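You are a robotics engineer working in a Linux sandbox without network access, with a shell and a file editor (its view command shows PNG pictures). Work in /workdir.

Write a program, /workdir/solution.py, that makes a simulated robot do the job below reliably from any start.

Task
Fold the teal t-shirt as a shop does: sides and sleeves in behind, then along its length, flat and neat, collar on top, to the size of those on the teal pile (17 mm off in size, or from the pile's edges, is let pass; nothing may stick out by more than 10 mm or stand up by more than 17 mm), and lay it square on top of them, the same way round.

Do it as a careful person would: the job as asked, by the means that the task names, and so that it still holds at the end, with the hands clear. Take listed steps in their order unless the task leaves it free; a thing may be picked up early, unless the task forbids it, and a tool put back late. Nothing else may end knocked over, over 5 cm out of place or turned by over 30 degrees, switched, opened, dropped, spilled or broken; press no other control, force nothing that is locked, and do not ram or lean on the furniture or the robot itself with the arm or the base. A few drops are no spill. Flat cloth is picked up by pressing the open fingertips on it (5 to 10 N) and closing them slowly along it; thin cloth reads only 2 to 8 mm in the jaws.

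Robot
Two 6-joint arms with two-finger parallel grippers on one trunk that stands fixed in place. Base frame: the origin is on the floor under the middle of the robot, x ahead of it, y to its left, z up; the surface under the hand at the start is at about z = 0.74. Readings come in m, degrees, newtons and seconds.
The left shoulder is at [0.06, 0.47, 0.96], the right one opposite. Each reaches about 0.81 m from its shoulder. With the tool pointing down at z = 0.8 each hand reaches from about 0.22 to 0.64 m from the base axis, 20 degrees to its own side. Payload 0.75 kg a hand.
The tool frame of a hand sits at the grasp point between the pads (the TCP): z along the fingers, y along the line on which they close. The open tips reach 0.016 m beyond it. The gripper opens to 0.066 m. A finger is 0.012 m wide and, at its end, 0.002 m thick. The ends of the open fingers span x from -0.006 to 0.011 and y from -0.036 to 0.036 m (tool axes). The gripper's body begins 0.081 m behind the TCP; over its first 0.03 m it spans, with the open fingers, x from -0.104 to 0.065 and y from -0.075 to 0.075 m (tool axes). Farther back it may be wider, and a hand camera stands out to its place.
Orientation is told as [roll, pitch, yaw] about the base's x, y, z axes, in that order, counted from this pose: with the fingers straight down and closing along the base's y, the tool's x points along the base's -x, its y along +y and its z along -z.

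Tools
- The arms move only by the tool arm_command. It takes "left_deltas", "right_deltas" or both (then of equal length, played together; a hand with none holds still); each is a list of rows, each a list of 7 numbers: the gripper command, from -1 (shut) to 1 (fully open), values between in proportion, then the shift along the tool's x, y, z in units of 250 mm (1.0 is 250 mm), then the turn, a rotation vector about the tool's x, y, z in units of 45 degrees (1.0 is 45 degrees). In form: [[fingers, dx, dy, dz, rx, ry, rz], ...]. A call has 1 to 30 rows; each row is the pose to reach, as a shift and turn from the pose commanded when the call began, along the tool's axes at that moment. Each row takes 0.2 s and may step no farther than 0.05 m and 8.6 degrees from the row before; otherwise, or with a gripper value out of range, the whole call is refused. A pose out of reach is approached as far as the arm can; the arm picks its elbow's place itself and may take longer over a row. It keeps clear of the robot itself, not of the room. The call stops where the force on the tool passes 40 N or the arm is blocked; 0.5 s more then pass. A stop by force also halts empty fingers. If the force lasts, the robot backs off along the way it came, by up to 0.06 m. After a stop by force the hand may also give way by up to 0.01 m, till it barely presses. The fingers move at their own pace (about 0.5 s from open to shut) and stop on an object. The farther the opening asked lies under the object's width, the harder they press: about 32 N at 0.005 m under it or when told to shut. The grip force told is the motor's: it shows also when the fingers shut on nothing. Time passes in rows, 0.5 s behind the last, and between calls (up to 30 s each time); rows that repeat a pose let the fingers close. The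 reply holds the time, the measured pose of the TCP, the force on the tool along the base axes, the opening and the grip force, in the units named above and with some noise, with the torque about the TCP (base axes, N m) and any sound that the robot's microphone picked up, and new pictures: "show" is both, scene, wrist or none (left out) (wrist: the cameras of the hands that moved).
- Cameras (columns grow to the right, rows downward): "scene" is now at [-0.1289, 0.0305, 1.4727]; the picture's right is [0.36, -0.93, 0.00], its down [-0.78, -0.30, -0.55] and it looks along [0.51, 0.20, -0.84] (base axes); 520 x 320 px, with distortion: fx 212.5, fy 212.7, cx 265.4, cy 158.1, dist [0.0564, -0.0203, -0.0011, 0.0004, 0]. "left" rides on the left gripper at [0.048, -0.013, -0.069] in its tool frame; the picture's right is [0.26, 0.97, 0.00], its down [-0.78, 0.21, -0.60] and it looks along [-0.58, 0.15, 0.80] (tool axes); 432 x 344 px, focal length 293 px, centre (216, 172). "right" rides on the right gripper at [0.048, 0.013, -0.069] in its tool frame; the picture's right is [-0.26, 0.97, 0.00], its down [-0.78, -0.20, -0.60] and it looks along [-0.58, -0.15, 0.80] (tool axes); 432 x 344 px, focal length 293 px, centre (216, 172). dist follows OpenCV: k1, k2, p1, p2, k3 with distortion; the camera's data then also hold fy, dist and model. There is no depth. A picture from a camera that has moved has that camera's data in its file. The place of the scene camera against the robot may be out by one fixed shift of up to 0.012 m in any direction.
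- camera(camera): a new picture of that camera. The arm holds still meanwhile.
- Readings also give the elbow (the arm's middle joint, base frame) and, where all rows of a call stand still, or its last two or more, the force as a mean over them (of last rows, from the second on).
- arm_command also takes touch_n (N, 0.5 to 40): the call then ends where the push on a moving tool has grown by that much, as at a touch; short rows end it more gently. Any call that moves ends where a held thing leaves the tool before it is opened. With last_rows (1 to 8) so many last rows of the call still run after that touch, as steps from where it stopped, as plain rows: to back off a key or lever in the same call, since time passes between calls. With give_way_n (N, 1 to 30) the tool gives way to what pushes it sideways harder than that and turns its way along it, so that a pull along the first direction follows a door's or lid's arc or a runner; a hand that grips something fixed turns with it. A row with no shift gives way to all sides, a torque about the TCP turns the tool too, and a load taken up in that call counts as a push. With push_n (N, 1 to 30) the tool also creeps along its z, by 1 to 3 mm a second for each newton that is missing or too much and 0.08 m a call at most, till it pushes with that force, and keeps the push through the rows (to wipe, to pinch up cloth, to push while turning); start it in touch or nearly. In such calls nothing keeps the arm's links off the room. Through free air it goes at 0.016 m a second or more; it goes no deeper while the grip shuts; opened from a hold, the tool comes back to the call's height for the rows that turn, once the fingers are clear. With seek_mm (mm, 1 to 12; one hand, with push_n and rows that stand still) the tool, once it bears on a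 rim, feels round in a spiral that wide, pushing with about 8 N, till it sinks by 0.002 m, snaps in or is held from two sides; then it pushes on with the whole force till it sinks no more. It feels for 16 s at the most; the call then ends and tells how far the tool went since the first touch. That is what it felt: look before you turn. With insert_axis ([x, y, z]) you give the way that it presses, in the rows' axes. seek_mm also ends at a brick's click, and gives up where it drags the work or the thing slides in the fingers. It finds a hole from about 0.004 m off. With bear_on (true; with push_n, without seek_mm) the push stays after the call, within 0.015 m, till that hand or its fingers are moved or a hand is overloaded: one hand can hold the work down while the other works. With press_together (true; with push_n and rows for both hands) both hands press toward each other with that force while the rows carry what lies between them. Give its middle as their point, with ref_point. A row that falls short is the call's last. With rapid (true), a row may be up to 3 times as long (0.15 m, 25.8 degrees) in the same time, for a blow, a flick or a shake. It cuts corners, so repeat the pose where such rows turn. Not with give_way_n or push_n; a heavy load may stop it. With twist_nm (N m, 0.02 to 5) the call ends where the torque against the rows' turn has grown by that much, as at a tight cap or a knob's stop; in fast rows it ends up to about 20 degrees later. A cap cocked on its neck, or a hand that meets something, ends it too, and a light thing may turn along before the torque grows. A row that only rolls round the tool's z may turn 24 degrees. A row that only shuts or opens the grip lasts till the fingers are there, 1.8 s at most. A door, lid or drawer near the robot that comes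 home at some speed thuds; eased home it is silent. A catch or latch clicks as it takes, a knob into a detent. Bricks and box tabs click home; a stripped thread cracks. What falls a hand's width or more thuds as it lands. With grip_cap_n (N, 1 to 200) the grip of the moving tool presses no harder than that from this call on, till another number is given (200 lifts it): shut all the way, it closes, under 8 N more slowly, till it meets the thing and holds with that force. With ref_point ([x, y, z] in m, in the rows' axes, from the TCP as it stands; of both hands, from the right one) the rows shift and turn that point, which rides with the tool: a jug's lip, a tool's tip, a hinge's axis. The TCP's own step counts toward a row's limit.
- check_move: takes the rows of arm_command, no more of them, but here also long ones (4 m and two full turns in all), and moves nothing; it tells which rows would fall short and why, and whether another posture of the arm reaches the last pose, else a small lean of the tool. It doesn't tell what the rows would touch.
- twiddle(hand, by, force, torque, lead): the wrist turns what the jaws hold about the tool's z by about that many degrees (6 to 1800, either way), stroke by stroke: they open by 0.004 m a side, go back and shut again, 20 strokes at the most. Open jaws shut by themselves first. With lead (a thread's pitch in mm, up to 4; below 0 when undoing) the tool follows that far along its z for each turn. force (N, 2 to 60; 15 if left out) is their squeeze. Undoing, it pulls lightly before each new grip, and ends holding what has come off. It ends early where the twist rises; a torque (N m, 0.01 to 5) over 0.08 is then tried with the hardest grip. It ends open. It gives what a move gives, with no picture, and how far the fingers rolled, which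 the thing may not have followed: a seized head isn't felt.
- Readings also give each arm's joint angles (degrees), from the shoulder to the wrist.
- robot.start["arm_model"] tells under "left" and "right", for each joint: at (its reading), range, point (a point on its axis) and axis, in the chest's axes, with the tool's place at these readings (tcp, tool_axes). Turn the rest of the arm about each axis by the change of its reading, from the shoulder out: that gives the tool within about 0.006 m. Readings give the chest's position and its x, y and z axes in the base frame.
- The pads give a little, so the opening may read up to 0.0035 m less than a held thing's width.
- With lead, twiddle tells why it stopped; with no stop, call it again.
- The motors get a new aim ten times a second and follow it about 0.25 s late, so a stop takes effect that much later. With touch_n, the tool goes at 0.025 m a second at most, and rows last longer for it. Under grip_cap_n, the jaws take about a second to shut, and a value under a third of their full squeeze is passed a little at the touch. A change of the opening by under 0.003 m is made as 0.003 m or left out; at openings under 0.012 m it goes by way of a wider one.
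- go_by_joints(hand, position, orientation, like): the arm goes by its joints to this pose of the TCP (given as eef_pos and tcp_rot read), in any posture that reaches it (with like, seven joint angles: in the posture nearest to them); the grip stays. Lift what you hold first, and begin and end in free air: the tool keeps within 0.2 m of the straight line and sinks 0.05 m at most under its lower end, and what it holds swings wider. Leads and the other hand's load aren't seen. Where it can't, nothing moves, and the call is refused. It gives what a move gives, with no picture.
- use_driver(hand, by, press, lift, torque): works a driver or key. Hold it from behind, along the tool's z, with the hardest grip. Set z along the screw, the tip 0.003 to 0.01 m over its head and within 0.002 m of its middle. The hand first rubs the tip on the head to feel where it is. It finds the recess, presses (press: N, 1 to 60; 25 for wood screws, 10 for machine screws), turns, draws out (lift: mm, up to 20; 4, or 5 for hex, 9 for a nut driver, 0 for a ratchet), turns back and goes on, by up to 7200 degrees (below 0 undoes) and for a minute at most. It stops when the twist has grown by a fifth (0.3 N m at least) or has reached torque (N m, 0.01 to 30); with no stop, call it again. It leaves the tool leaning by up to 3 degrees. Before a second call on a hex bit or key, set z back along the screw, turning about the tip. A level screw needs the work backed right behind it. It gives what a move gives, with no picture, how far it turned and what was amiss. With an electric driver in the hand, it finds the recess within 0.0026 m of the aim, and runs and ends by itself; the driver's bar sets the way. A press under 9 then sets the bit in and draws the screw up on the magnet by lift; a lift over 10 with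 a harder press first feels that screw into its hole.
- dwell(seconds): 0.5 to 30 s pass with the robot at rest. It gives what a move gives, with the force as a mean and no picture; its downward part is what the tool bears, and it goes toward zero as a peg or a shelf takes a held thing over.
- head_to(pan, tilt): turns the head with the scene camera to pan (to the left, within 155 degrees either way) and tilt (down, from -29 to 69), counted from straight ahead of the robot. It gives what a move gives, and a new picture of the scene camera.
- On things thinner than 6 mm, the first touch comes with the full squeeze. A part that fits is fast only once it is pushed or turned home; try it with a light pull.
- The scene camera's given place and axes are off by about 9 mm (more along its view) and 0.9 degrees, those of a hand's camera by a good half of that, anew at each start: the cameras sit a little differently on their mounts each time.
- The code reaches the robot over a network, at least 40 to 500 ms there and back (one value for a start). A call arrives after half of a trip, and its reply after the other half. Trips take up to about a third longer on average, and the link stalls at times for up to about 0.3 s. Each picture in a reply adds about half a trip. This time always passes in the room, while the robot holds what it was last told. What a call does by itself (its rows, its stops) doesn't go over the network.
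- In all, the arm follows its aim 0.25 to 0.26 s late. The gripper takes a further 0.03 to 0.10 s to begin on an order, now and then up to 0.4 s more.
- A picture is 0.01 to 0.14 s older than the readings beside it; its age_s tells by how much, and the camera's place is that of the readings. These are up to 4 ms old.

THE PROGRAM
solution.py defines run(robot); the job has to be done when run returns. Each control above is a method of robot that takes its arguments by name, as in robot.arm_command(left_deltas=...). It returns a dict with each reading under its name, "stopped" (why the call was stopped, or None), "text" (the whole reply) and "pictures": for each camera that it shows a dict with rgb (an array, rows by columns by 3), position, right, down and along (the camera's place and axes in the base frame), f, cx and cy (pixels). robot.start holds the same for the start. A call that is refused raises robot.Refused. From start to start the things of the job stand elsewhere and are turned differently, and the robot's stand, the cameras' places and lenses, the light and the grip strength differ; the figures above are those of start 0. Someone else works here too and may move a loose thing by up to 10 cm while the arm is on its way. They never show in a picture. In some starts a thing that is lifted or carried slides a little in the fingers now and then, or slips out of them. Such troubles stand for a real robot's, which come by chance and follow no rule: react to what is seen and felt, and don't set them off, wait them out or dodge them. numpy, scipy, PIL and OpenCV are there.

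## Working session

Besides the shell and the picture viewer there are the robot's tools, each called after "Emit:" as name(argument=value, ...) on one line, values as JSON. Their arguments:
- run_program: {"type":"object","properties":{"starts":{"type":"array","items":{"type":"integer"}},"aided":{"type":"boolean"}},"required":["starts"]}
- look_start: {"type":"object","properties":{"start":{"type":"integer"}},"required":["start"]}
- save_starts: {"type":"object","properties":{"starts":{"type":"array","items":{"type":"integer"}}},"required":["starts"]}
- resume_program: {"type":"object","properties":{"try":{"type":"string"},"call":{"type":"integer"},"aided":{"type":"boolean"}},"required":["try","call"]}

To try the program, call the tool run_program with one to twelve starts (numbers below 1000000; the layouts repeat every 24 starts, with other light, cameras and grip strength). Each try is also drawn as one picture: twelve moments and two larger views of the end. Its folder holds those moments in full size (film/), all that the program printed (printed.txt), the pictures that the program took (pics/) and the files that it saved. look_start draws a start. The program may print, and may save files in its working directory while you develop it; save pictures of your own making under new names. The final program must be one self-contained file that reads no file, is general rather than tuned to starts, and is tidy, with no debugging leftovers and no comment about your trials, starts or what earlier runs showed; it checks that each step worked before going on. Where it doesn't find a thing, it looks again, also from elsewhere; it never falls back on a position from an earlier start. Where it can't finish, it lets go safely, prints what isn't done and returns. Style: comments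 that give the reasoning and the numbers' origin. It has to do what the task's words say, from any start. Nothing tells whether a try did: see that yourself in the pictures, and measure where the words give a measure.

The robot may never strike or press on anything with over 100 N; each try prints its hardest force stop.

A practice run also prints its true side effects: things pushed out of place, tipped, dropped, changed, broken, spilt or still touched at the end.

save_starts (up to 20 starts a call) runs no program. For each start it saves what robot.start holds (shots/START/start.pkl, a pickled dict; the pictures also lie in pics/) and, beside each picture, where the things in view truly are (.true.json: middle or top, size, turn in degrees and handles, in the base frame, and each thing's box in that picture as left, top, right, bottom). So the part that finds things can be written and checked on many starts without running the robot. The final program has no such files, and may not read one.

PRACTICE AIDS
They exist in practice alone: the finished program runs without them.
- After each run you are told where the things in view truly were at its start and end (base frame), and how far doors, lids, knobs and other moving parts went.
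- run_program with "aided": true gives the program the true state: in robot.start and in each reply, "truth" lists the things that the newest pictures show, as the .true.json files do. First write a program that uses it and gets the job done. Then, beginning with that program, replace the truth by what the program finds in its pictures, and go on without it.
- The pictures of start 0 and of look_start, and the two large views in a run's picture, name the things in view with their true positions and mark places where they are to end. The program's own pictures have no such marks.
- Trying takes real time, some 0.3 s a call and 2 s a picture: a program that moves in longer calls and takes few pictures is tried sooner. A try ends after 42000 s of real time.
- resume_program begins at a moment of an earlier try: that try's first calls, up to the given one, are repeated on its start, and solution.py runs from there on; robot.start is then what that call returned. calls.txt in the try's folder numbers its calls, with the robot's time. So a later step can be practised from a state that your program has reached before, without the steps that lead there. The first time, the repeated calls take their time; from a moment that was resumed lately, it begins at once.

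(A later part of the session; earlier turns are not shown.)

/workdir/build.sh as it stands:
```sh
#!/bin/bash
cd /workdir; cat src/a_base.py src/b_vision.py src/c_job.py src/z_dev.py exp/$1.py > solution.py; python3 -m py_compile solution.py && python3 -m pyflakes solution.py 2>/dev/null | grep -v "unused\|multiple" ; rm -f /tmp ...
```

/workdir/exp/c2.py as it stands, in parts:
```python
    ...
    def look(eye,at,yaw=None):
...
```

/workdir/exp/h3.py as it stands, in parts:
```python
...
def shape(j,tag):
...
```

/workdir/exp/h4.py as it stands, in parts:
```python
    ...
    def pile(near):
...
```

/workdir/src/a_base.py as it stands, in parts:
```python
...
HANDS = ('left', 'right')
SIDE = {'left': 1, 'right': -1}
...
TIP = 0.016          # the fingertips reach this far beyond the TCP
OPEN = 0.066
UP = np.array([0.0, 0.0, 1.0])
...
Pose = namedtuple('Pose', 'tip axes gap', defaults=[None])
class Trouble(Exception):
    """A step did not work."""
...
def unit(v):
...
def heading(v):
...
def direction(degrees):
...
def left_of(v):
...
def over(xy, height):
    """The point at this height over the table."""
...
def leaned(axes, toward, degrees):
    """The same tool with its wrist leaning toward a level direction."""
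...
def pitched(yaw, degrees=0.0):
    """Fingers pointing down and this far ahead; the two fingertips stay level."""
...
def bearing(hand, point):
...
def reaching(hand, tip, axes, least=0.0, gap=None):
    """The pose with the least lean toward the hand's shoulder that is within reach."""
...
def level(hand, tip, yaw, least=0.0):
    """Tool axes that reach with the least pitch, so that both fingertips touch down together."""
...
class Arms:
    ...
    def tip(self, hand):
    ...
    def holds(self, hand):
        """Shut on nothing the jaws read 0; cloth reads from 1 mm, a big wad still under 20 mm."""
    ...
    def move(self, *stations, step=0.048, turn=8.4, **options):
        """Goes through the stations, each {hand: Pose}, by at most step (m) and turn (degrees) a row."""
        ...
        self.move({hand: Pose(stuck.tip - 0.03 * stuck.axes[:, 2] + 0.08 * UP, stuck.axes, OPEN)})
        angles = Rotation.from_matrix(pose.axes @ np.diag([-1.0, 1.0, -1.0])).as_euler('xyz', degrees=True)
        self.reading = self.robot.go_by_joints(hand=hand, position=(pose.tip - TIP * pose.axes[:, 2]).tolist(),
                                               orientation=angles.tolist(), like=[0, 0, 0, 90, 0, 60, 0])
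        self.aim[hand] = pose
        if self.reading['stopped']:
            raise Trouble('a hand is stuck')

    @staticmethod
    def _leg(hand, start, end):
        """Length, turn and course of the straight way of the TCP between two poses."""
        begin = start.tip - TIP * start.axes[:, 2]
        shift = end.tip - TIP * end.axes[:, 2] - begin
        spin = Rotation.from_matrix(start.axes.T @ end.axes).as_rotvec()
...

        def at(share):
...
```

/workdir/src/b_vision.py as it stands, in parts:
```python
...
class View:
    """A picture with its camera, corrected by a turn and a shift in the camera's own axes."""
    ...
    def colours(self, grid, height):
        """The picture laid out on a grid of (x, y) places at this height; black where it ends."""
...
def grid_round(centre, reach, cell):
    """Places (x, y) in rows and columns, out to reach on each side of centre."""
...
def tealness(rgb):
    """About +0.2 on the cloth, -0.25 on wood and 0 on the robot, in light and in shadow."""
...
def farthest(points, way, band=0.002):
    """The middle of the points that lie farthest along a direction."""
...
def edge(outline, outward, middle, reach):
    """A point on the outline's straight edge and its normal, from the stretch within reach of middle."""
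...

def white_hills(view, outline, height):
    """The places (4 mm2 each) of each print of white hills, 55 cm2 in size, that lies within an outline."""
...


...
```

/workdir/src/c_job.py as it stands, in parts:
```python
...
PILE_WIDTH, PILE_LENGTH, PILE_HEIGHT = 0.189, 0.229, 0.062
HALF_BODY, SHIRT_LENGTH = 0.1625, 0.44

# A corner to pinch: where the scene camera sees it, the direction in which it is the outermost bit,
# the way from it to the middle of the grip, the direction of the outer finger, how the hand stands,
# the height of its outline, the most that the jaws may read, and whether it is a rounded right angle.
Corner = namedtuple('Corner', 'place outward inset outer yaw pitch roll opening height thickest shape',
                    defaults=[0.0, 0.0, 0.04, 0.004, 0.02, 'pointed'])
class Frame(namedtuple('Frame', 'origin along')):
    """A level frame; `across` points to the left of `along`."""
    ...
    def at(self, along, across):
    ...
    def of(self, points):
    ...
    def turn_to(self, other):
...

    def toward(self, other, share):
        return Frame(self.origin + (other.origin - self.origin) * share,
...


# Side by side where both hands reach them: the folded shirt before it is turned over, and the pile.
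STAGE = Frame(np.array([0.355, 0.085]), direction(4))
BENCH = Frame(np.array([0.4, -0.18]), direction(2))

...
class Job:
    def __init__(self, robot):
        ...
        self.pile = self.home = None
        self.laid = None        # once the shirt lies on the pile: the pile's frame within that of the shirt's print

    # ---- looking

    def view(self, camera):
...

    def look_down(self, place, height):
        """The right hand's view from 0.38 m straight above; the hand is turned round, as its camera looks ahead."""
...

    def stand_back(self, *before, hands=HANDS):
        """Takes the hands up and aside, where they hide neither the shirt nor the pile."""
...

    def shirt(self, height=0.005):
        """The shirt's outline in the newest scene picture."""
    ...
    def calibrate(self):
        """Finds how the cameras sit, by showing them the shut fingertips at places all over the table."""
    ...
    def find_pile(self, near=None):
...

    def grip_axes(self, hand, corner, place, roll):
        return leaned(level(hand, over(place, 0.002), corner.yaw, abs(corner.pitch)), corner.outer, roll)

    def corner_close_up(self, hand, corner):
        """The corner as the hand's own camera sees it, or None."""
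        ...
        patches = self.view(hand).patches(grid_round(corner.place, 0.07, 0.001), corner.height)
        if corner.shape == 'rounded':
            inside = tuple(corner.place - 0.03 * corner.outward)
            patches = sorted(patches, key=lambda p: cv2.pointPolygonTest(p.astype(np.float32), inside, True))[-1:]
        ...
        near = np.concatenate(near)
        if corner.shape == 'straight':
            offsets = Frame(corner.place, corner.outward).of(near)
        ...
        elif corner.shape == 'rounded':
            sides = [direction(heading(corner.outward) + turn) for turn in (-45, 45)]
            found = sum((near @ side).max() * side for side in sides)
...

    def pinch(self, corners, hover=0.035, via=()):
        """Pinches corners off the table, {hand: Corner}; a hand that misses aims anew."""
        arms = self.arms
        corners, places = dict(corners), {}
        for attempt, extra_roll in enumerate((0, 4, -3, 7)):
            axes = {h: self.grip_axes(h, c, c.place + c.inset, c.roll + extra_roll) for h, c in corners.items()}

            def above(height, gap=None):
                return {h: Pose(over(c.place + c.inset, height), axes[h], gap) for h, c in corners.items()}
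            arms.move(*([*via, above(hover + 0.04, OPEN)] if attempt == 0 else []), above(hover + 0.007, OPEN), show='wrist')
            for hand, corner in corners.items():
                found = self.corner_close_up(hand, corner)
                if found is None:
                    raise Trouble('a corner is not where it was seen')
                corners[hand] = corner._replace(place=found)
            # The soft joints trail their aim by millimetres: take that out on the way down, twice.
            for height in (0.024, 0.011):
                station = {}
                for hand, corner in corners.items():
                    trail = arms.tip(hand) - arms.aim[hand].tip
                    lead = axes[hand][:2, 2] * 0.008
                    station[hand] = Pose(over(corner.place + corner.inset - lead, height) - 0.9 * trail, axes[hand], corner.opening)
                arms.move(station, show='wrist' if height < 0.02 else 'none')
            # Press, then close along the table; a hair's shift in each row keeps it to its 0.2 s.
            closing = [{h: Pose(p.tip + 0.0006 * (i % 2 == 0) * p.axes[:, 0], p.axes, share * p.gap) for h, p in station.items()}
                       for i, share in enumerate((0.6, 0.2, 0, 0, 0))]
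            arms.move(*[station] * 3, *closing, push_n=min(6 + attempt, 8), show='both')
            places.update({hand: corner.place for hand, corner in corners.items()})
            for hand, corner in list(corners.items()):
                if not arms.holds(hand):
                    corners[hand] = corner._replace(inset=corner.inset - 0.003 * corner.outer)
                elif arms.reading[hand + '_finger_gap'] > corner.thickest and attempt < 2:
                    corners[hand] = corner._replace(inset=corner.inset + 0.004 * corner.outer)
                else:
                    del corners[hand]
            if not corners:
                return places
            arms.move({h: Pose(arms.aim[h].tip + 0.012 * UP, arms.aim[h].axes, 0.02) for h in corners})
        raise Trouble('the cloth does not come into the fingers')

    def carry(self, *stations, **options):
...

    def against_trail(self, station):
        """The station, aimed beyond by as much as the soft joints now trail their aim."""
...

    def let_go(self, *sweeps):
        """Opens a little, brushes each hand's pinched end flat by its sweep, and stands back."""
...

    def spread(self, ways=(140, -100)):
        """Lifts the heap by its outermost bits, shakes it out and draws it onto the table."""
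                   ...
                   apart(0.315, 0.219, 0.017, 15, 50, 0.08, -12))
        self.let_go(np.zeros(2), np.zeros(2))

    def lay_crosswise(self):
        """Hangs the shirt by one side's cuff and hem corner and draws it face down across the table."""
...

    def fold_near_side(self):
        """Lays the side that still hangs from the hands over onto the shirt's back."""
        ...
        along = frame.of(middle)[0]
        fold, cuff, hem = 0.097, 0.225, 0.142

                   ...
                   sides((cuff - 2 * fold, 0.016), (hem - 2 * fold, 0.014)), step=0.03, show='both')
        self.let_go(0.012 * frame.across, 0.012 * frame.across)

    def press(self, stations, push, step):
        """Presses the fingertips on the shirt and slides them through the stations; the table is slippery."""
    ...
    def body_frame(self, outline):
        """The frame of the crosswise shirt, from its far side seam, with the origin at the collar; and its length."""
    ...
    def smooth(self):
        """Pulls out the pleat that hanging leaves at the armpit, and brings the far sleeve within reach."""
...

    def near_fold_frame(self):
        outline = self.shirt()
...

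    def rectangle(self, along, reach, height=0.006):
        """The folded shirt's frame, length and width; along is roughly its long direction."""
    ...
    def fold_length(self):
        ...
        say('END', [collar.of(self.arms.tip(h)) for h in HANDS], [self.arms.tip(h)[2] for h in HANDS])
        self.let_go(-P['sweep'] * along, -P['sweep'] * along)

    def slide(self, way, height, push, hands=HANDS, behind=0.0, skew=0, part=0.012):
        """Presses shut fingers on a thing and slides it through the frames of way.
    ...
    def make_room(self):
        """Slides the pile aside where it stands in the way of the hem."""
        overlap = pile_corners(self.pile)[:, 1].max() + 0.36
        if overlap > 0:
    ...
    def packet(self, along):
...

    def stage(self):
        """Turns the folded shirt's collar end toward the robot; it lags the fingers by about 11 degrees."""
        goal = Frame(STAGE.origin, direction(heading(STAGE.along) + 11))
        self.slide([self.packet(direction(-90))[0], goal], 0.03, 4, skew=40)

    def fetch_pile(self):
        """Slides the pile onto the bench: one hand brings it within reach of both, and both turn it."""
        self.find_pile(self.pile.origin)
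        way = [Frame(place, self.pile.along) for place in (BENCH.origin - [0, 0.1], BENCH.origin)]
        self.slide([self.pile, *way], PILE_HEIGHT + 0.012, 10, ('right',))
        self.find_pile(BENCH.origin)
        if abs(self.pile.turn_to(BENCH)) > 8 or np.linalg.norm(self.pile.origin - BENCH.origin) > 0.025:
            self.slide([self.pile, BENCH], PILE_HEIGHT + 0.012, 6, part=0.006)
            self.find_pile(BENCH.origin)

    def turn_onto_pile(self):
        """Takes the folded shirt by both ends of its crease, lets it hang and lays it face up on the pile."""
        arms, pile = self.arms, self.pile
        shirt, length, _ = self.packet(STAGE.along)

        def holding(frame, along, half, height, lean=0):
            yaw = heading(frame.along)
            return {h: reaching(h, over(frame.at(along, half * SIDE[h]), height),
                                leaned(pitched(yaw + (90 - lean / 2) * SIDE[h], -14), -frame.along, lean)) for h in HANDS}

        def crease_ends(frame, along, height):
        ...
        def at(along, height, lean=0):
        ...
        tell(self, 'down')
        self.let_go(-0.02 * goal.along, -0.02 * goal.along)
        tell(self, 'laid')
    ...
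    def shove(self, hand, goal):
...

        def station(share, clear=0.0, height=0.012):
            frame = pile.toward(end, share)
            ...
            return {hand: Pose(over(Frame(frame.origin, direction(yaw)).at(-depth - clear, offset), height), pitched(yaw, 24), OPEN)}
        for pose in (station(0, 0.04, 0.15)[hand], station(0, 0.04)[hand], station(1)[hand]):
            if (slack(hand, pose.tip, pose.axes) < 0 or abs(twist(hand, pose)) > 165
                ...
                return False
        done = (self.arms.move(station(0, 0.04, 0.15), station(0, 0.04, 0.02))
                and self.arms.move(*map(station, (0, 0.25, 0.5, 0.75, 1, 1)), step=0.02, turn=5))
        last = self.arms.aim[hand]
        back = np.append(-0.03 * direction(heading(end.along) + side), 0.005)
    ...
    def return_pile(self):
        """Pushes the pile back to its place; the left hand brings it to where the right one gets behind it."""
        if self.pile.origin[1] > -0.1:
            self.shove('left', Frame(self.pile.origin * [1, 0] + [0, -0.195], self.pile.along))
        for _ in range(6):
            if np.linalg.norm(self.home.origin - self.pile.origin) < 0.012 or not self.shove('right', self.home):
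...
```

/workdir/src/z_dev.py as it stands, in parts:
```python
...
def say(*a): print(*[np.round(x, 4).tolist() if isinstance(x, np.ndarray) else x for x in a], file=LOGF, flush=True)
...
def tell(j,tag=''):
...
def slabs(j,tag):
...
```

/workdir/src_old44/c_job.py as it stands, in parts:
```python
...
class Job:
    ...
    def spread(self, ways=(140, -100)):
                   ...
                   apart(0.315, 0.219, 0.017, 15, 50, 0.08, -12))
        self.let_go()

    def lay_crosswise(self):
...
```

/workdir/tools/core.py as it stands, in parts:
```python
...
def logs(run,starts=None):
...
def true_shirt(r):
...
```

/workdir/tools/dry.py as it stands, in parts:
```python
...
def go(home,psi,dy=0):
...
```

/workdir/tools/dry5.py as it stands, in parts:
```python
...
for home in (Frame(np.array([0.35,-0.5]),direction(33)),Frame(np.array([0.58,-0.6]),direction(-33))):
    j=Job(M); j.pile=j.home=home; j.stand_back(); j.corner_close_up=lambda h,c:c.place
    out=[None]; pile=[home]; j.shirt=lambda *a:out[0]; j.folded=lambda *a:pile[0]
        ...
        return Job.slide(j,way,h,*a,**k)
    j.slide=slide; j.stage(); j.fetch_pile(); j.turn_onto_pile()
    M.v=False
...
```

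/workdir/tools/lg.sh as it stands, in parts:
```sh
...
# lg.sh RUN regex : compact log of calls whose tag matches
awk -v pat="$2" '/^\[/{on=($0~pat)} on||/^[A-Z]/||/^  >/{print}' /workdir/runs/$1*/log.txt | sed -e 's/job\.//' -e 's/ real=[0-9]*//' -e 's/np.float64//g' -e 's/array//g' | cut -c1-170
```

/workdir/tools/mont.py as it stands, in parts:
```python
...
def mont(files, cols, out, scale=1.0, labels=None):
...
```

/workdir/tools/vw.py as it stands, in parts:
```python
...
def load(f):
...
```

```bash
cd /workdir && cat > tools/stereo.py <<'E'
# stereo.py RUN [base]: height map from the last two 'scan' pictures
exec(open('tools/core.py').read())
def hp(g):
    g=g.mean(-1); return cv2.GaussianBlur(g,(0,0),1.0)-cv2.GaussianBlur(g,(0,0),5)
def ncc(a,b,s=6):
    f=lambda x:cv2.GaussianBlur(x,(0,0),s); return f(a*b)/np.sqrt((f(a*a)+0.05)*(f(b*b)+0.05))
def heights(L,base):
    rs=[r for t,r,_ in L if 'scan right' in t][-2:]; T=true_shirt(rs[-1])
    A,B=(View(r['pictures']['right']) for r in rs); G=grid_round(T['centre'][:2],0.17,0.001)
    a=hp(A.colours(G,0)); wood=cv2.erode(((tealness(A.colours(G,0))<-0.12)&(tealness(B.colours(G,0))<-0.12)).astype(np.uint8),np.ones((15,15)))>0
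    side=unit((A.eye-B.eye)[:2]); 
    best=max(((ncc(a,hp(B.colours(G+[dx,dy],0)))[wood].mean(),dx,dy) for dx in np.arange(-0.008,0.0081,0.001) for dy in np.arange(-0.008,0.0081,0.001)))
    best=max(((ncc(a,hp(B.colours(G+[dx,dy],0)))[wood].mean(),dx,dy) for dx in best[1]+np.arange(-3,4)*0.00025 for dy in best[2]+np.arange(-3,4)*0.00025))
    hs=np.arange(base-0.02,base+0.056,0.002)
    S=np.array([ncc(hp(A.colours(G,h)),hp(B.colours(G+best[1:],h))) for h in hs])
    H=hs[S.argmax(0)]-base; ok=(S.max(0)>0.45)&(tealness(A.colours(G,base+0.02))>-0.08)
    return G,cv2.medianBlur(H.astype(np.float32),5),ok,A.colours(G,base+0.02),T,best
if __name__=='__main__':
    ims=[];labs=[]; base=float(sys.argv[2]) if len(sys.argv)>2 else 0.062
    for run in sys.argv[1].split(','):
      for s,L in logs(run):
        try: G,H,ok,rgb,T,best=heights(L,base)
        except Exception as e: continue
        c=cv2.applyColorMap(np.clip(H/0.045*255,0,255).astype(np.uint8),cv2.COLORMAP_JET); c[~ok]=0
        print(run,s,'top',round(T['top_z']-0.74-base,3),'pct',np.percentile(H[ok],[10,50,90,99]),np.round(best,4))
        ims+=[rgb[::-1,::-1,::-1].astype(np.uint8).copy(),c[::-1,::-1].copy()]; labs+=[f'{run} s{s}','0..45mm']
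    mont(ims,min(len(ims),int(sys.argv[3]) if len(sys.argv)>3 else 4),'v/a.png',1.0,labs)
E
time python3 tools/stereo.py 063
```

```text
063 7 top 0.037 pct [0.006 0.024 0.052 0.054] [ 0.4191 -0.0025 -0.0048]
real	0m6.201s
user	0m4.697s
sys	0m2.030s
```

View /workdir/v/a.png

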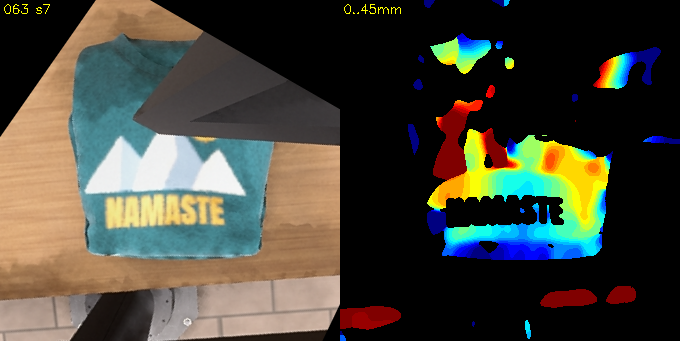

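```bash
cd /workdir && cat > tools/t7.py <<'E'
exec(open('tools/core.py').read())
def job_of(run,s,r):
    j=Job.__new__(Job); j.correction,p=pickle.load(open(f'runs/{run}_start{s}/state.pkl','rb')); j.pile=Frame(*p)
    class A: pass
    j.arms=A(); j.arms.reading=r; return j
def profile(o,f,places,sign):
    p=f.of(o); return np.array([ (sign*p[np.abs(p[:,0]-a)<0.005,1]).max()*sign if (np.abs(p[:,0]-a)<0.005).any() else np.nan for a in places])
if __name__=='__main__':
  for run in sys.argv[1].split(','):
    for s,L in logs(run):
      for t,r,c in L:
        j=job_of(run,s,r)
        try:
          if 'smooth.press.stand_back' in t and r.get('pictures'):
            o=j.shirt(); f,l=j.body_frame(o); print(run,s,'half ',round(l,3),np.round(1000*profile(o,f,np.arange(0.04,0.43,0.04),-1)),np.round(1000*f.of(farthest(o,unit(f.across-0.35*f.along)))))
          if 'fold_far_side.let_go' in t and r.get('pictures'):
            o=j.shirt(); f,l,w=j.rectangle(direction(-90),0.17); a=np.arange(0.04,0.43,0.04)-l/2; print(run,s,'strip',round(l,3),round(w,3),np.round(1000*profile(o,f,a,-1)),np.round(1000*profile(o,f,a,1)))
        except Trouble as e: print(s,e)
E
python3 tools/t7.py 044,057,063 | sort -k3,3 -s
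```

```text
044 0 half  0.443 [-83. -83. -75. -64. -50. -40. -39. -47. -56. -53.] [120. 235.]
044 1 half  0.441 [-76. -80. -76. -67. -59. -52. -46. -42. -53. -61.] [104. 246.]
044 2 half  0.442 [-85. -93. -92. -90. -90. -89. -89. -86. -82. -79.] [105. 246.]
044 4 half  0.443 [-90. -93. -86. -78. -74. -76. -76. -77. -78. -81.] [107. 238.]
044 6 half  0.439 [-83. -86. -84. -79. -82. -85. -85. -88. -91. -92.] [110. 245.]
044 7 half  0.444 [-97. -95. -94. -92. -91. -93. -93. -93. -94. -92.] [103. 245.]
044 9 half  0.441 [-75. -81. -81. -77. -76. -76. -77. -79. -80. -83.] [106. 246.]
044 10 half  0.435 [-80. -83. -85. -81. -84. -85. -87. -87. -88. -89.] [106. 250.]
044 11 half  0.441 [-92. -92. -89. -84. -85. -89. -91. -92. -93. -93.] [109. 252.]
044 12 half  0.437 [-89. -95. -91. -85. -88. -87. -89. -88. -89. -87.] [106. 246.]
044 13 half  0.445 [-81. -82. -79. -76. -79. -82. -84. -86. -87. -88.] [114. 249.]
057 7 half  0.448 [-94. -93. -93. -91. -92. -92. -91. -93. -91. -94.] [105. 245.]
063 7 half  0.448 [-93. -94. -93. -91. -92. -91. -91. -92. -93. -94.] [111. 245.]
044 0 strip 0.463 0.171 [ -81.  -87.  -86.  -86.  -81.  -77.  -87.  -98. -107.  -89.] [94. 90. 90. 85. 83. 88. 85. 87. 86. 88.]
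044 1 strip 0.464 0.179 [ -80.  -89.  -91.  -91.  -90.  -88.  -89.  -88. -101. -110.] [81. 89. 91. 91. 90. 91. 91. 91. 89. 97.]
044 2 strip 0.439 0.178 [-83. -91. -92. -92. -90. -89. -89. -85. -80. -77.] [98. 98. 96. 90. 89. 89. 90. 89. 87. 88.]
044 4 strip 0.444 0.187 [-102. -104.  -99.  -94.  -90.  -90.  -90.  -90.  -92.  -96.] [105.  99.  98.  96.  97.  96.  95.  94.  90.  87.]
044 6 strip 0.439 0.176 [-92. -96. -91. -87. -85. -87. -83. -85. -84. -85.] [95. 96. 92. 91. 91. 90. 90. 87. 84. 83.]
044 7 strip 0.441 0.183 [-95. -96. -95. -93. -91. -91. -90. -88. -87. -86.] [104. 100.  98.  94.  94.  94.  89.  90.  88.  88.]
044 9 strip 0.438 0.186 [ -95. -102.  -98.  -94.  -91.  -90.  -89.  -88.  -89.  -92.] [105. 102.  99.  96.  95.  93.  93.  92.  91.  88.]
044 10 strip 0.43 0.178 [-94. -93. -93. -90. -89. -88. -86. -84. -84. -82.] [96. 96. 94. 91. 90. 89. 88. 88. 86. 86.]
044 12 strip 0.435 0.172 [-88. -91. -88. -85. -86. -83. -84. -83. -85. -83.] [90. 91. 89. 88. 88. 87. 87. 86. 83. 84.]
044 13 strip 0.444 0.183 [-96. -96. -95. -91. -91. -92. -90. -89. -87. -87.] [94. 96. 95. 95. 93. 93. 93. 93. 92. 86.]
057 7 strip 0.444 0.183 [-97. -96. -96. -96. -91. -91. -89. -88. -86. -84.] [101.  98.  96.  94.  95.  93.  89.  88.  88.  88.]
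063 7 strip 0.444 0.184 [-96. -97. -95. -94. -92. -91. -91. -88. -88. -85.] [98. 97. 95. 96. 94. 89. 91. 90. 90. 89.]
```

```bash
cd /workdir && for d in runs/04[0-4]_start*; do if grep -q "shove" $d/log.txt; then echo == $d; awk '/^\[/{on=($0~/shove (left|right)/)} (on&&!/shirt/)||/^SHOVE|^NO WAY/{print}' $d/log.txt | sed -e 's/job\.//' -e 's/ real=[0-9]*//' | cut -c1-140 | paste -sd' ' | sed 's/SHOVE/\nSHOVE/g; s/ \[\([0-9]*\)\] /\n/g' | sed 's/  */ /g' | cut -c1-200| head -16; fi; done | head -70
```

```text
== runs/044_start2
[83] return_pile.shove left t=250.3 left tip [0.3392, 0.1224, 0.7536] [0.1, -23.6, -87.4] err [-6, -2, -6] F [0.4, 0.2, 0.5] gap 0.0658 
return_pile.shove left t=252.2 stopped in row 7 (left hand): the force on the tool passed its limit at 40 N (the readings are from afte left tip [0.3504, 0.0652, 0.7448] [-0.5, -22.9, -85.6] err [3, 1
```

```bash
cd /workdir && python3 - <<'E'
p='src/c_job.py'; s=open(p).read()
def sub(a,b,new):
    global s
    i=s.index(a); k=s.index(b,i); s=s[:i]+new+s[k:]
def rep(a,new):
    global s
    assert s.count(a)==1,(a,s.count(a)); s=s.replace(a,new)
rep("STAGE = Frame(np.array([0.355, 0.085]), direction(4))","STAGE = Frame(np.array([0.36, 0.1]), direction(-15))")
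rep("BENCH = Frame(np.array([0.4, -0.18]), direction(2))","BENCH = Frame(np.array([0.375, -0.19]), direction(0))")
rep("""    def toward(self, other, share):""","""    def near(self, other, distance, degrees):
        return np.linalg.norm(self.origin - other.origin) < distance and abs(self.turn_to(other)) < degrees

    def moved(self, along, across=0.0, turn=0.0):
        return Frame(self.at(along, across), direction(heading(self.along) + turn))

    def rim(self, outline, side, places):
        \"\"\"How far the outline reaches to the left (side 1) or right (side -1) at these places along the frame.\"\"\"
        along, across = self.of(outline).T
        return np.array([np.max(side * across[np.abs(along - place) < 0.005], initial=0.0) for place in places])

    def toward(self, other, share):""")
rep("""        self.laid = None        # once the shirt lies on the pile: the pile's frame within that of the shirt's print
""","""        self.laid = None        # once the shirt lies on the pile: the pile's frame within that of the shirt's print
        self.way = []           # the stations through which the cloth was carried since it was pinched
""")
sub("    def look_down(self","    def stand_back(",'''    def look_down(self, frame, height):
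        """The right hand's view from 0.37 m straight above, with the frame's length between the open fingers."""
        aimed = np.column_stack([np.append(frame.along, 0), np.append(-frame.across, 0), -UP])
        axes = aimed @ Rotation.from_matrix(RIGHT_CAMERA_AXES).as_matrix()
        station = {'right': Pose(over(frame.origin, height + 0.37) - axes @ (RIGHT_CAMERA - TIP * UP), axes, OPEN)}
        self.arms.move(station, station)
        self.arms.move(self.against_trail(station), show='wrist')
        return self.view('right')

''')
rep("HALF_BODY, SHIRT_LENGTH = 0.1625, 0.44\n","""HALF_BODY, SHIRT_LENGTH = 0.1625, 0.44
RIGHT_CAMERA = np.array([0.048, 0.013, -0.069])
RIGHT_CAMERA_AXES = np.array([[-0.26, 0.97, 0.0], [-0.78, -0.2, -0.6], [-0.58, -0.15, 0.8]])
""")
sub("    def pinch(self","    def against_trail(",'''    def pinch(self, corners, hover=0.035, via=()):
        """Pinches corners off the table, {hand: Corner}, and tells where they lay; a hand that misses aims anew."""
        arms = self.arms
        corners, places = dict(corners), {}
        self.way = []
        for attempt, extra_roll in enumerate((0, 4, -3, 7)):
            def above(height, gap):
                return {h: Pose(over(c.place + c.inset, height), self.grip_axes(h, c, c.place + c.inset, extra_roll), gap)
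                        for h, c in corners.items()}
            if not arms.move(*([*via, above(hover + 0.04, OPEN)] if attempt == 0 else []), above(hover + 0.007, OPEN), show='wrist'):
                raise Trouble('a corner cannot be reached')
            for hand, corner in corners.items():
                found = self.corner_close_up(hand, corner)
                if found is None:
                    raise Trouble('a corner is not where it was seen')
                corners[hand] = corner._replace(place=found)
            # The soft joints trail their aim by millimetres: take that out on the way down, twice.
            for height in (0.024, 0.011):
                station = {}
                for hand, corner in corners.items():
                    aim = over(corner.place + corner.inset, height) - 0.9 * (arms.tip(hand) - arms.aim[hand].tip)
                    axes = self.grip_axes(hand, corner, aim[:2], extra_roll)
                    # Pressing goes on along the fingers, by about 8 mm.
                    station[hand] = Pose(aim - np.append(0.008 * axes[:2, 2], 0), axes, corner.opening)
                arms.move(station, show='wrist' if height < 0.02 else 'none')
            # Press, then close along the table; a hair's shift in each row keeps it to its 0.2 s.
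            closing = [{h: Pose(p.tip + 0.0006 * (i % 2 == 0) * p.axes[:, 0], p.axes, share * p.gap) for h, p in station.items()}
                       for i, share in enumerate((0.6, 0.2, 0, 0, 0))]
            arms.move(*[station] * 3, *closing, push_n=min(6 + attempt, 8), show='both')
            places.update({hand: corner.place for hand, corner in corners.items()})
            for hand, corner in list(corners.items()):
                if not arms.holds(hand):
                    corners[hand] = corner._replace(inset=corner.inset - 0.003 * corner.outer)
                elif arms.reading[hand + '_finger_gap'] > corner.thickest and attempt < 2:
                    corners[hand] = corner._replace(inset=corner.inset + 0.004 * corner.outer)
                else:
                    del corners[hand]
            if not corners:
                return places
            # Opening wide on the table would drag the cloth along.
            arms.move(*({h: Pose(arms.aim[h].tip + rise * UP, arms.aim[h].axes, 0.013) for h in corners} for rise in (0.01, 0.04)))
        raise Trouble('the cloth does not come into the fingers')

    def carry(self, *stations, **options):
        """Moves with cloth in the hands and checks that it is still there."""
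        self.way += [{h: self.arms.aim[h] for h in stations[0]}, *stations]
        done = self.arms.move(*stations, **options)
        if not all(self.arms.holds(hand) for hand in stations[0]):
            raise Trouble('the cloth slipped out of the fingers')
        if not done:
            raise Trouble('a move was cut short')

''')
sub("    def grip_axes(self","    def corner_close_up(",'''    @staticmethod
    def grip_axes(hand, corner, place, extra_roll):
        return leaned(level(hand, over(place, 0.002), corner.yaw, abs(corner.pitch)), corner.outer, corner.roll + extra_roll)

''')
sub("        if corner.shape == 'straight':","            sides = [direction(","        if corner.shape == 'rounded':\n")
sub("    def let_go(self","    def spread(",'''    def let_go(self, **sweeps):
        """Opens a little, brushes each hand's pinched end flat by its sweep, and stands back."""
        self.way = []
        held = dict(self.arms.aim)
        self.stand_back(*({h: reaching(h, p.tip + np.append(sweeps.get(h, np.zeros(2)) * share + [0, aside * SIDE[h]], rise), p.axes, gap=gap)
                           for h, p in held.items()}
                          for share, rise, aside, gap in ((0, 0.001, 0, 0.012), (0.5, 0.002, 0, 0.025), (1, 0.004, 0, None),
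                                                          (1, 0.07, 0, None), (1, 0.14, 0.06, None))))

    def put_down(self):
        """After a mishap: takes what is still held back the way it came, and lets go."""
        if self.way and any(self.arms.holds(hand) for hand in HANDS):
            reached = np.argmin([sum(np.linalg.norm(p.tip - self.arms.tip(h)) for h, p in station.items()) for station in self.way])
            self.arms.move(*({h: reaching(h, p.tip + 0.02 * UP, p.axes) for h, p in station.items()}
                             for station in self.way[reached::-1]), step=0.035)
        self.let_go()

    def attempt(self, step, tries=3):
        """Does a step; after a mishap it puts the cloth down and begins the step again with a new look."""
        for left in reversed(range(tries)):
            try:
                return step()
            except Trouble as trouble:
                say('MISHAP', step.__name__, trouble)
                self.put_down()
                if not left:
                    raise

    # ---- the steps

''')
rep("        self.let_go(np.zeros(2), np.zeros(2))\n","        self.let_go()\n")
sub("    def lay_crosswise(self):","    def fold_near_side(",'''    def pinch_open_side(self):
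        """Takes the right cuff and hem corner of the shirt that lies spread, hem away from the robot."""
        outline = self.shirt()
        hem_left, hem_right = farthest(outline, direction(28)), farthest(outline, direction(-52))
        if abs(np.linalg.norm(hem_left - hem_right) - 2 * HALF_BODY) > 0.03:
            raise Trouble('the shirt did not come open')
        leftward = unit(hem_left - hem_right)
        ahead = -left_of(leftward)
        outward = unit(farthest(outline, -leftward) - (hem_right - 0.22 * ahead + 0.05 * leftward))
        cuff = farthest(outline, outward)
        self.pinch({'left': Corner(cuff, outward, -0.006 * outward, outward, bearing('left', cuff), pitch=14,
                                   opening=0.034, thickest=0.0045),
                    'right': Corner(hem_right, unit(ahead - leftward), 0.007 * leftward - 0.014 * ahead, -leftward, 20)},
                   via=[{'left': reaching('left', over((0.30, 0.0), 0.16), pitched(-60), 15),
                         'right': reaching('right', over((0.52, -0.2), 0.16), pitched(25), 15)}])
        self.carry({h: Pose(self.arms.tip(h) + 0.055 * UP, self.arms.aim[h].axes) for h in HANDS},
                   {'left': reaching('left', over((0.31, 0.03), 0.24), pitched(-66), 25),
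                    'right': reaching('right', over((0.56, -0.14), 0.18), pitched(0), 25)}, step=0.045)

    def lay_crosswise(self):
        """Hangs the shirt by one side's cuff and hem corner and draws it across the table."""
        def hanging(x, height, lean=0, hem_ahead=0.0, hem_lower=0.083, twist=0, span=P['span']):
            half = math.sqrt(span ** 2 - hem_lower ** 2) / 2
            return {'left': reaching('left', over((x, 0.01 + half), height), pitched(twist - 75), lean),
                    'right': reaching('right', over((x + hem_ahead, 0.01 - half), height - hem_lower), pitched(-60), lean)}
        self.carry(hanging(0.46, 0.40, 25, 0.03), hanging(0.50, 0.52, 45), step=0.045)
        # A twist of the cuff lets the shoulders swing open where they still lie over the back.
        self.carry(hanging(0.50, 0.52, 45, twist=80), hanging(0.50, 0.52, 45), show='scene')
        self.carry(hanging(0.70, 0.51, 60), hanging(0.70, 0.47, 60), step=0.04)
        self.carry(hanging(0.48, 0.33, 25, 0.015, 0.08, span=P['span2']), hanging(0.25, 0.19, 0, 0.025, 0.072, span=0.32), step=0.04, show='scene')

''')
rep("fold, cuff, hem = 0.097, 0.225, 0.142","fold, cuff, hem = 0.096, 0.225, 0.142")
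rep("self.let_go(0.012 * frame.across, 0.012 * frame.across)","self.let_go(left=0.012 * frame.across, right=0.012 * frame.across)")
sub("    def near_fold_frame(self):","    def rectangle(",'''    def half_folded(self):
        """Whether the shirt lies flat on its face, with a straight fold near the robot and the far sleeve out."""
        outline = self.shirt()
        frame, length = self.body_frame(outline)
        cuff = frame.of(farthest(outline, unit(frame.across - 0.35 * frame.along)))
        fold = frame.rim(outline, -1, np.arange(0.06, 0.41, 0.02))
        say('HALF', length, cuff, np.round(1000 * fold[::2]), printed_area(self.view('scene'), outline, 0.005))
        return (abs(length - SHIRT_LENGTH) < 0.02 and np.linalg.norm(cuff - (0.105, 0.245)) < 0.035
                and 0.07 < fold.min() and fold.max() < 0.115 and printed_area(self.view('scene'), outline, 0.005) < 0.001)

    def fold_first_side(self):
        """Gets from the heap to a shirt that lies crosswise on its face with its near side folded in.

        A shirt that comes to lie badly is hung up anew by its far side, which also turns it over.
        """
        lying = 'heap'
        for _ in range(8):
            try:
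                if lying == 'heap':
                    self.attempt(self.spread)
                    self.attempt(self.pinch_open_side, 2)
                else:
                    self.attempt(lambda: self.pinch(self.far_corners()))
                    self.carry({h: reaching(h, self.arms.tip(h) + [-0.03, 0, 0.12], self.arms.aim[h].axes) for h in HANDS})
                lying = 'heap'
                self.lay_crosswise()
                self.fold_near_side()
                self.smooth()
                lying = 'crosswise'
                if self.half_folded():
                    return
            except Trouble as trouble:
                say('MISHAP', trouble)
                lying = 'heap'
                self.put_down()
        raise Trouble('the shirt does not come to lie flat')

    def near_fold_frame(self):
        outline = self.shirt()
        middle = (outline.min(0) + outline.max(0)) / 2
        point, normal = edge(outline, np.array([-1.0, 0.0]), middle, 0.18)
        return outline, Frame(point - normal * PILE_WIDTH / 2, left_of(normal))

    def far_corners(self):
        outline, frame = self.near_fold_frame()
        along, across = frame.along, frame.across
        to_cuff, to_hem = unit(across - 0.35 * along), unit(across + along)
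        hem_part = outline[frame.of(outline)[:, 0] > 0.1]
        return {'left': Corner(farthest(outline, to_cuff), to_cuff, -0.006 * to_cuff, to_cuff, heading(along) + 20, roll=3,
                               opening=0.034, thickest=0.0045),
                'right': Corner(farthest(hem_part, to_hem), to_hem, -0.007 * across - 0.014 * along, across, heading(along), roll=2)}

    def fold_far_side(self):
        """Folds the far side and its sleeve in, so that a strip as wide as the pile is left."""
        self.pinch(self.far_corners())
        _, frame = self.near_fold_frame()
        along, across, yaw = frame.along, frame.across, heading(frame.along)
        (cuff_along, cuff), (hem_along, hem) = (frame.of(self.arms.tip(hand)) for hand in HANDS)
        # The strip tapers a little, so that its hem half will lie hidden under its collar half.
        cuff_end, hem_fold = 2 * P['fold'] - cuff, P['hemfold']
        hem_end = 2 * hem_fold - hem

        def sides(at_cuff, at_hem, twist, lean):
            return {'left': reaching('left', over(frame.at(cuff_along, at_cuff[0]), at_cuff[1]),
                                     leaned(pitched(yaw + twist), -across, lean)),
                    'right': reaching('right', over(frame.at(hem_along, at_hem[0]), at_hem[1]), leaned(pitched(yaw + lean / 2), -across, lean))}
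        self.carry(sides((cuff - 0.04, 0.055), (hem - 0.012, 0.035), 15, 0), sides((hem_fold, 0.11), (hem_fold + 0.005, 0.072), 0, 0),
                   sides((cuff_end + 0.06, 0.08), (hem_end + 0.025, 0.058), -5, 8), step=0.035)
        self.carry(self.against_trail(sides((cuff_end, 0.022), (hem_end, 0.015), -6, 16)), step=0.03, show='both')
        self.let_go(left=-P['fsweep'] * unit(across + 0.3 * along), right=-0.02 * across)

''')
rep("self.let_go(-P['sweep'] * along, -P['sweep'] * along)","self.let_go(left=-P['sweep'] * along, right=-P['sweep'] * along)")
rep("self.let_go(-0.02 * goal.along, -0.02 * goal.along)","self.let_go(left=-0.02 * goal.along, right=-0.02 * goal.along)")
rep("[:, 1].max() + 0.36","[:, 1].max() + 0.22")
sub("    def stage(self):","    def turn_onto_pile(",'''    def stage(self):
        """Turns the folded shirt's collar end toward the robot; it lags the fingers by a twelfth of the turn."""
        shirt = self.packet(direction(-90))[0]
        for _ in range(3):
            lag = shirt.turn_to(STAGE) / 12
            self.slide([shirt, STAGE.moved(0, 0, lag)], 0.03, 4, skew=min(40, 6 * lag))
            shirt = self.packet(STAGE.along)[0]
            if shirt.near(STAGE, 0.03, 10):
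                return
        raise Trouble('the folded shirt does not slide')

    def fetch_pile(self):
        """Slides the pile onto the bench: one hand brings it within reach of both, and both turn it."""
        for _ in range(4):
            if self.pile.origin[1] < BENCH.origin[1] - 0.03:
                way = [Frame(BENCH.origin + [0, aside], self.pile.along) for aside in (-0.1, 0.005) if BENCH.origin[1] + aside > self.pile.origin[1]]
                self.slide([self.pile, *way], PILE_HEIGHT + 0.012, 10, ('right',))
            else:
                self.slide([self.pile, BENCH], PILE_HEIGHT + 0.02, 6, part=0.006)
            self.find_pile(BENCH.origin)
            if self.pile.near(BENCH, 0.02, 7):
                return
        raise Trouble('the pile does not slide')

''')
sub("        done = (self.arms.move(station(0, 0.04, 0.15)","        last = self.arms.aim[hand]",'''        done = self.arms.move(station(0, 0.03, 0.15), station(0, 0.03, 0.045))
        # The fingertips have to stay clear of the table and below the second shirt, so the sag is taken out every 4 cm.
        for target in (station(0, 0.03, 0.028), station(0, 0.015), *map(station, np.linspace(0, 1, 2 + int(stroke / 0.04))[1:])):
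            done = done and self.arms.move(self.against_trail(target), step=0.02, turn=5)
''')
rep("def station(share, clear=0.0, height=0.012):","def station(share, clear=0.0, height=0.017):")
rep("for pose in (station(0, 0.04, 0.15)[hand], station(0, 0.04)[hand], station(1)[hand]):","for pose in (station(0, 0.03, 0.15)[hand], station(0, 0.03)[hand], station(1)[hand]):")
sub("        if self.pile.origin[1] > -0.1:","        for _ in range(6):","")
rep('''"""Pushes the pile back to its place; the left hand brings it to where the right one gets behind it."""''','''"""Pushes the pile back to its place."""''')
open(p,'w').write(s)
p='src/b_vision.py'; s=open(p).read()
rep("def white_hills(",'''def printed_area(view, outline, height):
    """How much of what lies well within an outline is not teal (m2)."""
    grid = grid_round((outline.min(0) + outline.max(0)) / 2, np.ptp(outline, axis=0) / 2 + 0.01, 0.002)
    inside = np.zeros(grid.shape[:2], np.uint8)
    cv2.fillPoly(inside, [np.ascontiguousarray(np.round((outline - grid[0, 0]) / 0.002).astype(np.int32)[:, ::-1])], 1)
    return np.sum((cv2.erode(inside, np.ones((15, 15))) > 0) & (tealness(view.colours(grid, height)) < 0.04)) * 0.002 ** 2


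def white_hills(''')
open(p,'w').write(s)
E
cat > exp/p2.py <<'E'
P=dict(span=0.285,span2=0.305,pull=0.025,fold=0.08,hemfold=0.073,fsweep=0.03,bite=0.010,lat=0.014,lpitch=26,back=0.195,short=0.028,sweep=0.03,hemroll=7,end=0.012,out=0.225,lean=15)
def job(robot):
    j=Job(robot); say('variant',0,P)
    j.calibrate(); j.find_pile(); j.home=j.pile
    pickle.dump((j.correction,tuple(j.pile)),open('state.pkl','wb'))
    j.make_room(); j.fold_first_side(); j.attempt(j.fold_far_side)
    j.look_down(Frame(np.array([0.365,0.12]),direction(0)),0.0); j.stand_back()
    j.attempt(j.fold_length); j.stage(); j.look_down(STAGE,0.02); j.stand_back()
    j.find_pile(j.pile.origin); j.fetch_pile(); slabs(j,'fetched'); j.look_down(j.pile,0.06); j.stand_back()
    j.attempt(j.turn_onto_pile); slabs(j,'laid'); j.look_down(j.pile,0.06); j.stand_back()
    j.return_pile(); slabs(j,'home'); tell(j,'end')
E
sed -i 's/j.slide=slide; j.stage(); j.fetch_pile(); j.turn_onto_pile()/j.slide=slide; j.look_down(Frame(np.array([0.365,0.12]),direction(0)),0); j.stand_back(); j.stage(); j.look_down(STAGE,0.02); j.stand_back(); j.fetch_pile(); j.look_down(BENCH,0.06); j.stand_back(); j.turn_onto_pile()\n    def fp(near):\n        fr=inspect.currentframe().f_back; j.pile=fr.f_locals["end"]\n    j.find_pile=fp; say=print; j.return_pile(); say=lambda *a:None/' tools/dry5.py; sed -i 's/j.pile=j.home=home; j.stand_back()/j.pile=j.home=home; j.stand_back()/' tools/dry5.py; python3 tools/dry5.py p2 | cut -c1-200; ./build.sh p2
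```

```text
NO WAY -90 [ 0.3878 -0.0655  0.89  ] -0.005066114020097823 141.38034243807536Traceback (most recent call last):
  File "/workdir/tools/dry5.py", line 24, in <module>
    j.find_pile=fp; say=print; j.return_pile(); say=lambda *a:None
                               ~~~~~~~~~~~~~^^
  File "/workdir/src/c_job.py", line 614, in return_pile
    raise Trouble('the pile is not back in its place')
Trouble: the pile is not back in its place
```

```bash
cd /workdir && python3 - <<'E'
p='src/c_job.py'; s=open(p).read()
def rep(a,new):
    global s
    assert s.count(a)==1,(a,s.count(a)); s=s.replace(a,new)
rep("for pose in (station(0, 0.03, 0.15)[hand], station(0, 0.03)[hand], station(1)[hand]):","for pose in (station(0, 0.03)[hand], station(1)[hand]):")
rep("        done = self.arms.move(station(0, 0.03, 0.15), station(0, 0.03, 0.045))","        done = self.arms.move({hand: reaching(hand, *station(0, 0.03, 0.15)[hand][:2])}, station(0, 0.03, 0.045))")
open(p,'w').write(s)
E
python3 tools/dry5.py p2 | cut -c1-200; ./build.sh p2
```

```text
SHOVE -90 Frame(origin=array([ 0.3526, -0.4536]), along=array([0.8794, 0.4762])) Frame(origin=array([ 0.3526, -0.4536]), along=array([0.8794, 0.4762]))
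SHOVE -90 Frame(origin=array([ 0.3567, -0.496 ]), along=array([0.8387, 0.5446])) Frame(origin=array([ 0.3567, -0.496 ]), along=array([0.8387, 0.5446]))
SHOVE -90 Frame(origin=array([ 0.4365, -0.4593]), along=array([ 0.909 , -0.4168])) Frame(origin=array([ 0.4365, -0.4593]), along=array([ 0.909 , -0.4168]))
SHOVE 0 Frame(origin=array([ 0.58, -0.6 ]), along=array([ 0.8387, -0.5446])) Frame(origin=array([ 0.58, -0.6 ]), along=array([ 0.8387, -0.5446]))
stand_back                                         {'slack': 0.031, 'j7': 138.103, 'bend': 62.567, 'gap': 0.233, 'near': 0.241, 'low': 0.3}
smooth.press                                       {'slack': 0.018, 'j7': 22.354, 'bend': 36.811, 'gap': 0.152, 'near': 0.256, 'low': 0.086}
smooth.press.stand_back                            {'slack': 0.023, 'j7': 23.41, 'bend': 44.485, 'gap': 0.177, 'near': 0.241, 'low': 0.131}
fold_far_side.pinch                                {'slack': 0.002, 'j7': 124.97, 'bend': 63.02, 'gap': 0.197, 'near': 0.26, 'low': 0.081}
fold_far_side.carry                                {'slack': 0.004, 'j7': 155.528, 'bend': 21.685, 'gap': 0.161, 'near': 0.312, 'low': 0.082}
fold_far_side.let_go.stand_back                    {'slack': 0.029, 'j7': 158.292, 'bend': 21.59, 'gap': 0.17, 'near': 0.233, 'low': 0.083}
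fold_length.pinch                                  {'slack': 0.015, 'j7': 56.459, 'bend': 45.309, 'gap': 0.028, 'near': 0.245, 'low': 0.047}
fold_length.c2.carry                               {'slack': 0.005, 'j7': 63.817, 'bend': 23.314, 'gap': 0.008, 'near': 0.458, 'low': 0.068}
fold_length.let_go.stand_back                      {'slack': 0.004, 'j7': 66.126, 'bend': 20.443, 'gap': 0.0, 'near': 0.241, 'low': 0.069}
look_down                                          {'slack': -0.005, 'j7': 148.134, 'bend': 62.567, 'gap': 0.278, 'near': 0.249, 'low': 0.282}
stage.slide.slide.press                            {'slack': 0.017, 'j7': 111.519, 'bend': 17.318, 'gap': 0.01, 'near': 0.247, 'low': 0.078}
stage.slide.slide.press.stand_back                 {'slack': 0.021, 'j7': 77.749, 'bend': 25.522, 'gap': 0.052, 'near': 0.241, 'low': 0.126}
fetch_pile.slide.slide.press                       {'slack': 0.004, 'j7': 98.032, 'bend': 23.887, 'gap': 0.017, 'near': 0.246, 'low': 0.115}
fetch_pile.slide.slide.press.stand_back            {'slack': 0.008, 'j7': 75.138, 'bend': 34.129, 'gap': 0.047, 'near': 0.241, 'low': 0.176}
turn_onto_pile                                     {'slack': 0.014, 'j7': 157.065, 'bend': 43.793, 'gap': 0.069, 'near': 0.24, 'low': 0.194}
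turn_onto_pile.pinch                               {'slack': 0.006, 'j7': 154.726, 'bend': 49.673, 'gap': 0.06, 'near': 0.316, 'low': 0.08}
turn_onto_pile.carry                               {'slack': 0.006, 'j7': 157.268, 'bend': 20.03, 'gap': 0.049, 'near': 0.296, 'low': 0.114}
turn_onto_pile.let_go.stand_back                   {'slack': 0.017, 'j7': 159.639, 'bend': 20.292, 'gap': 0.049, 'near': 0.231, 'low': 0.149}
return_pile.shove                                  {'slack': 0.003, 'j7': 152.248, 'bend': 18.544, 'gap': 0.341, 'near': 0.244, 'low': 0.056}
return_pile.shove.stand_back                       {'slack': 0.024, 'j7': 147.831, 'bend': 20.582, 'gap': 0.57, 'near': 0.241, 'low': 0.061}
```

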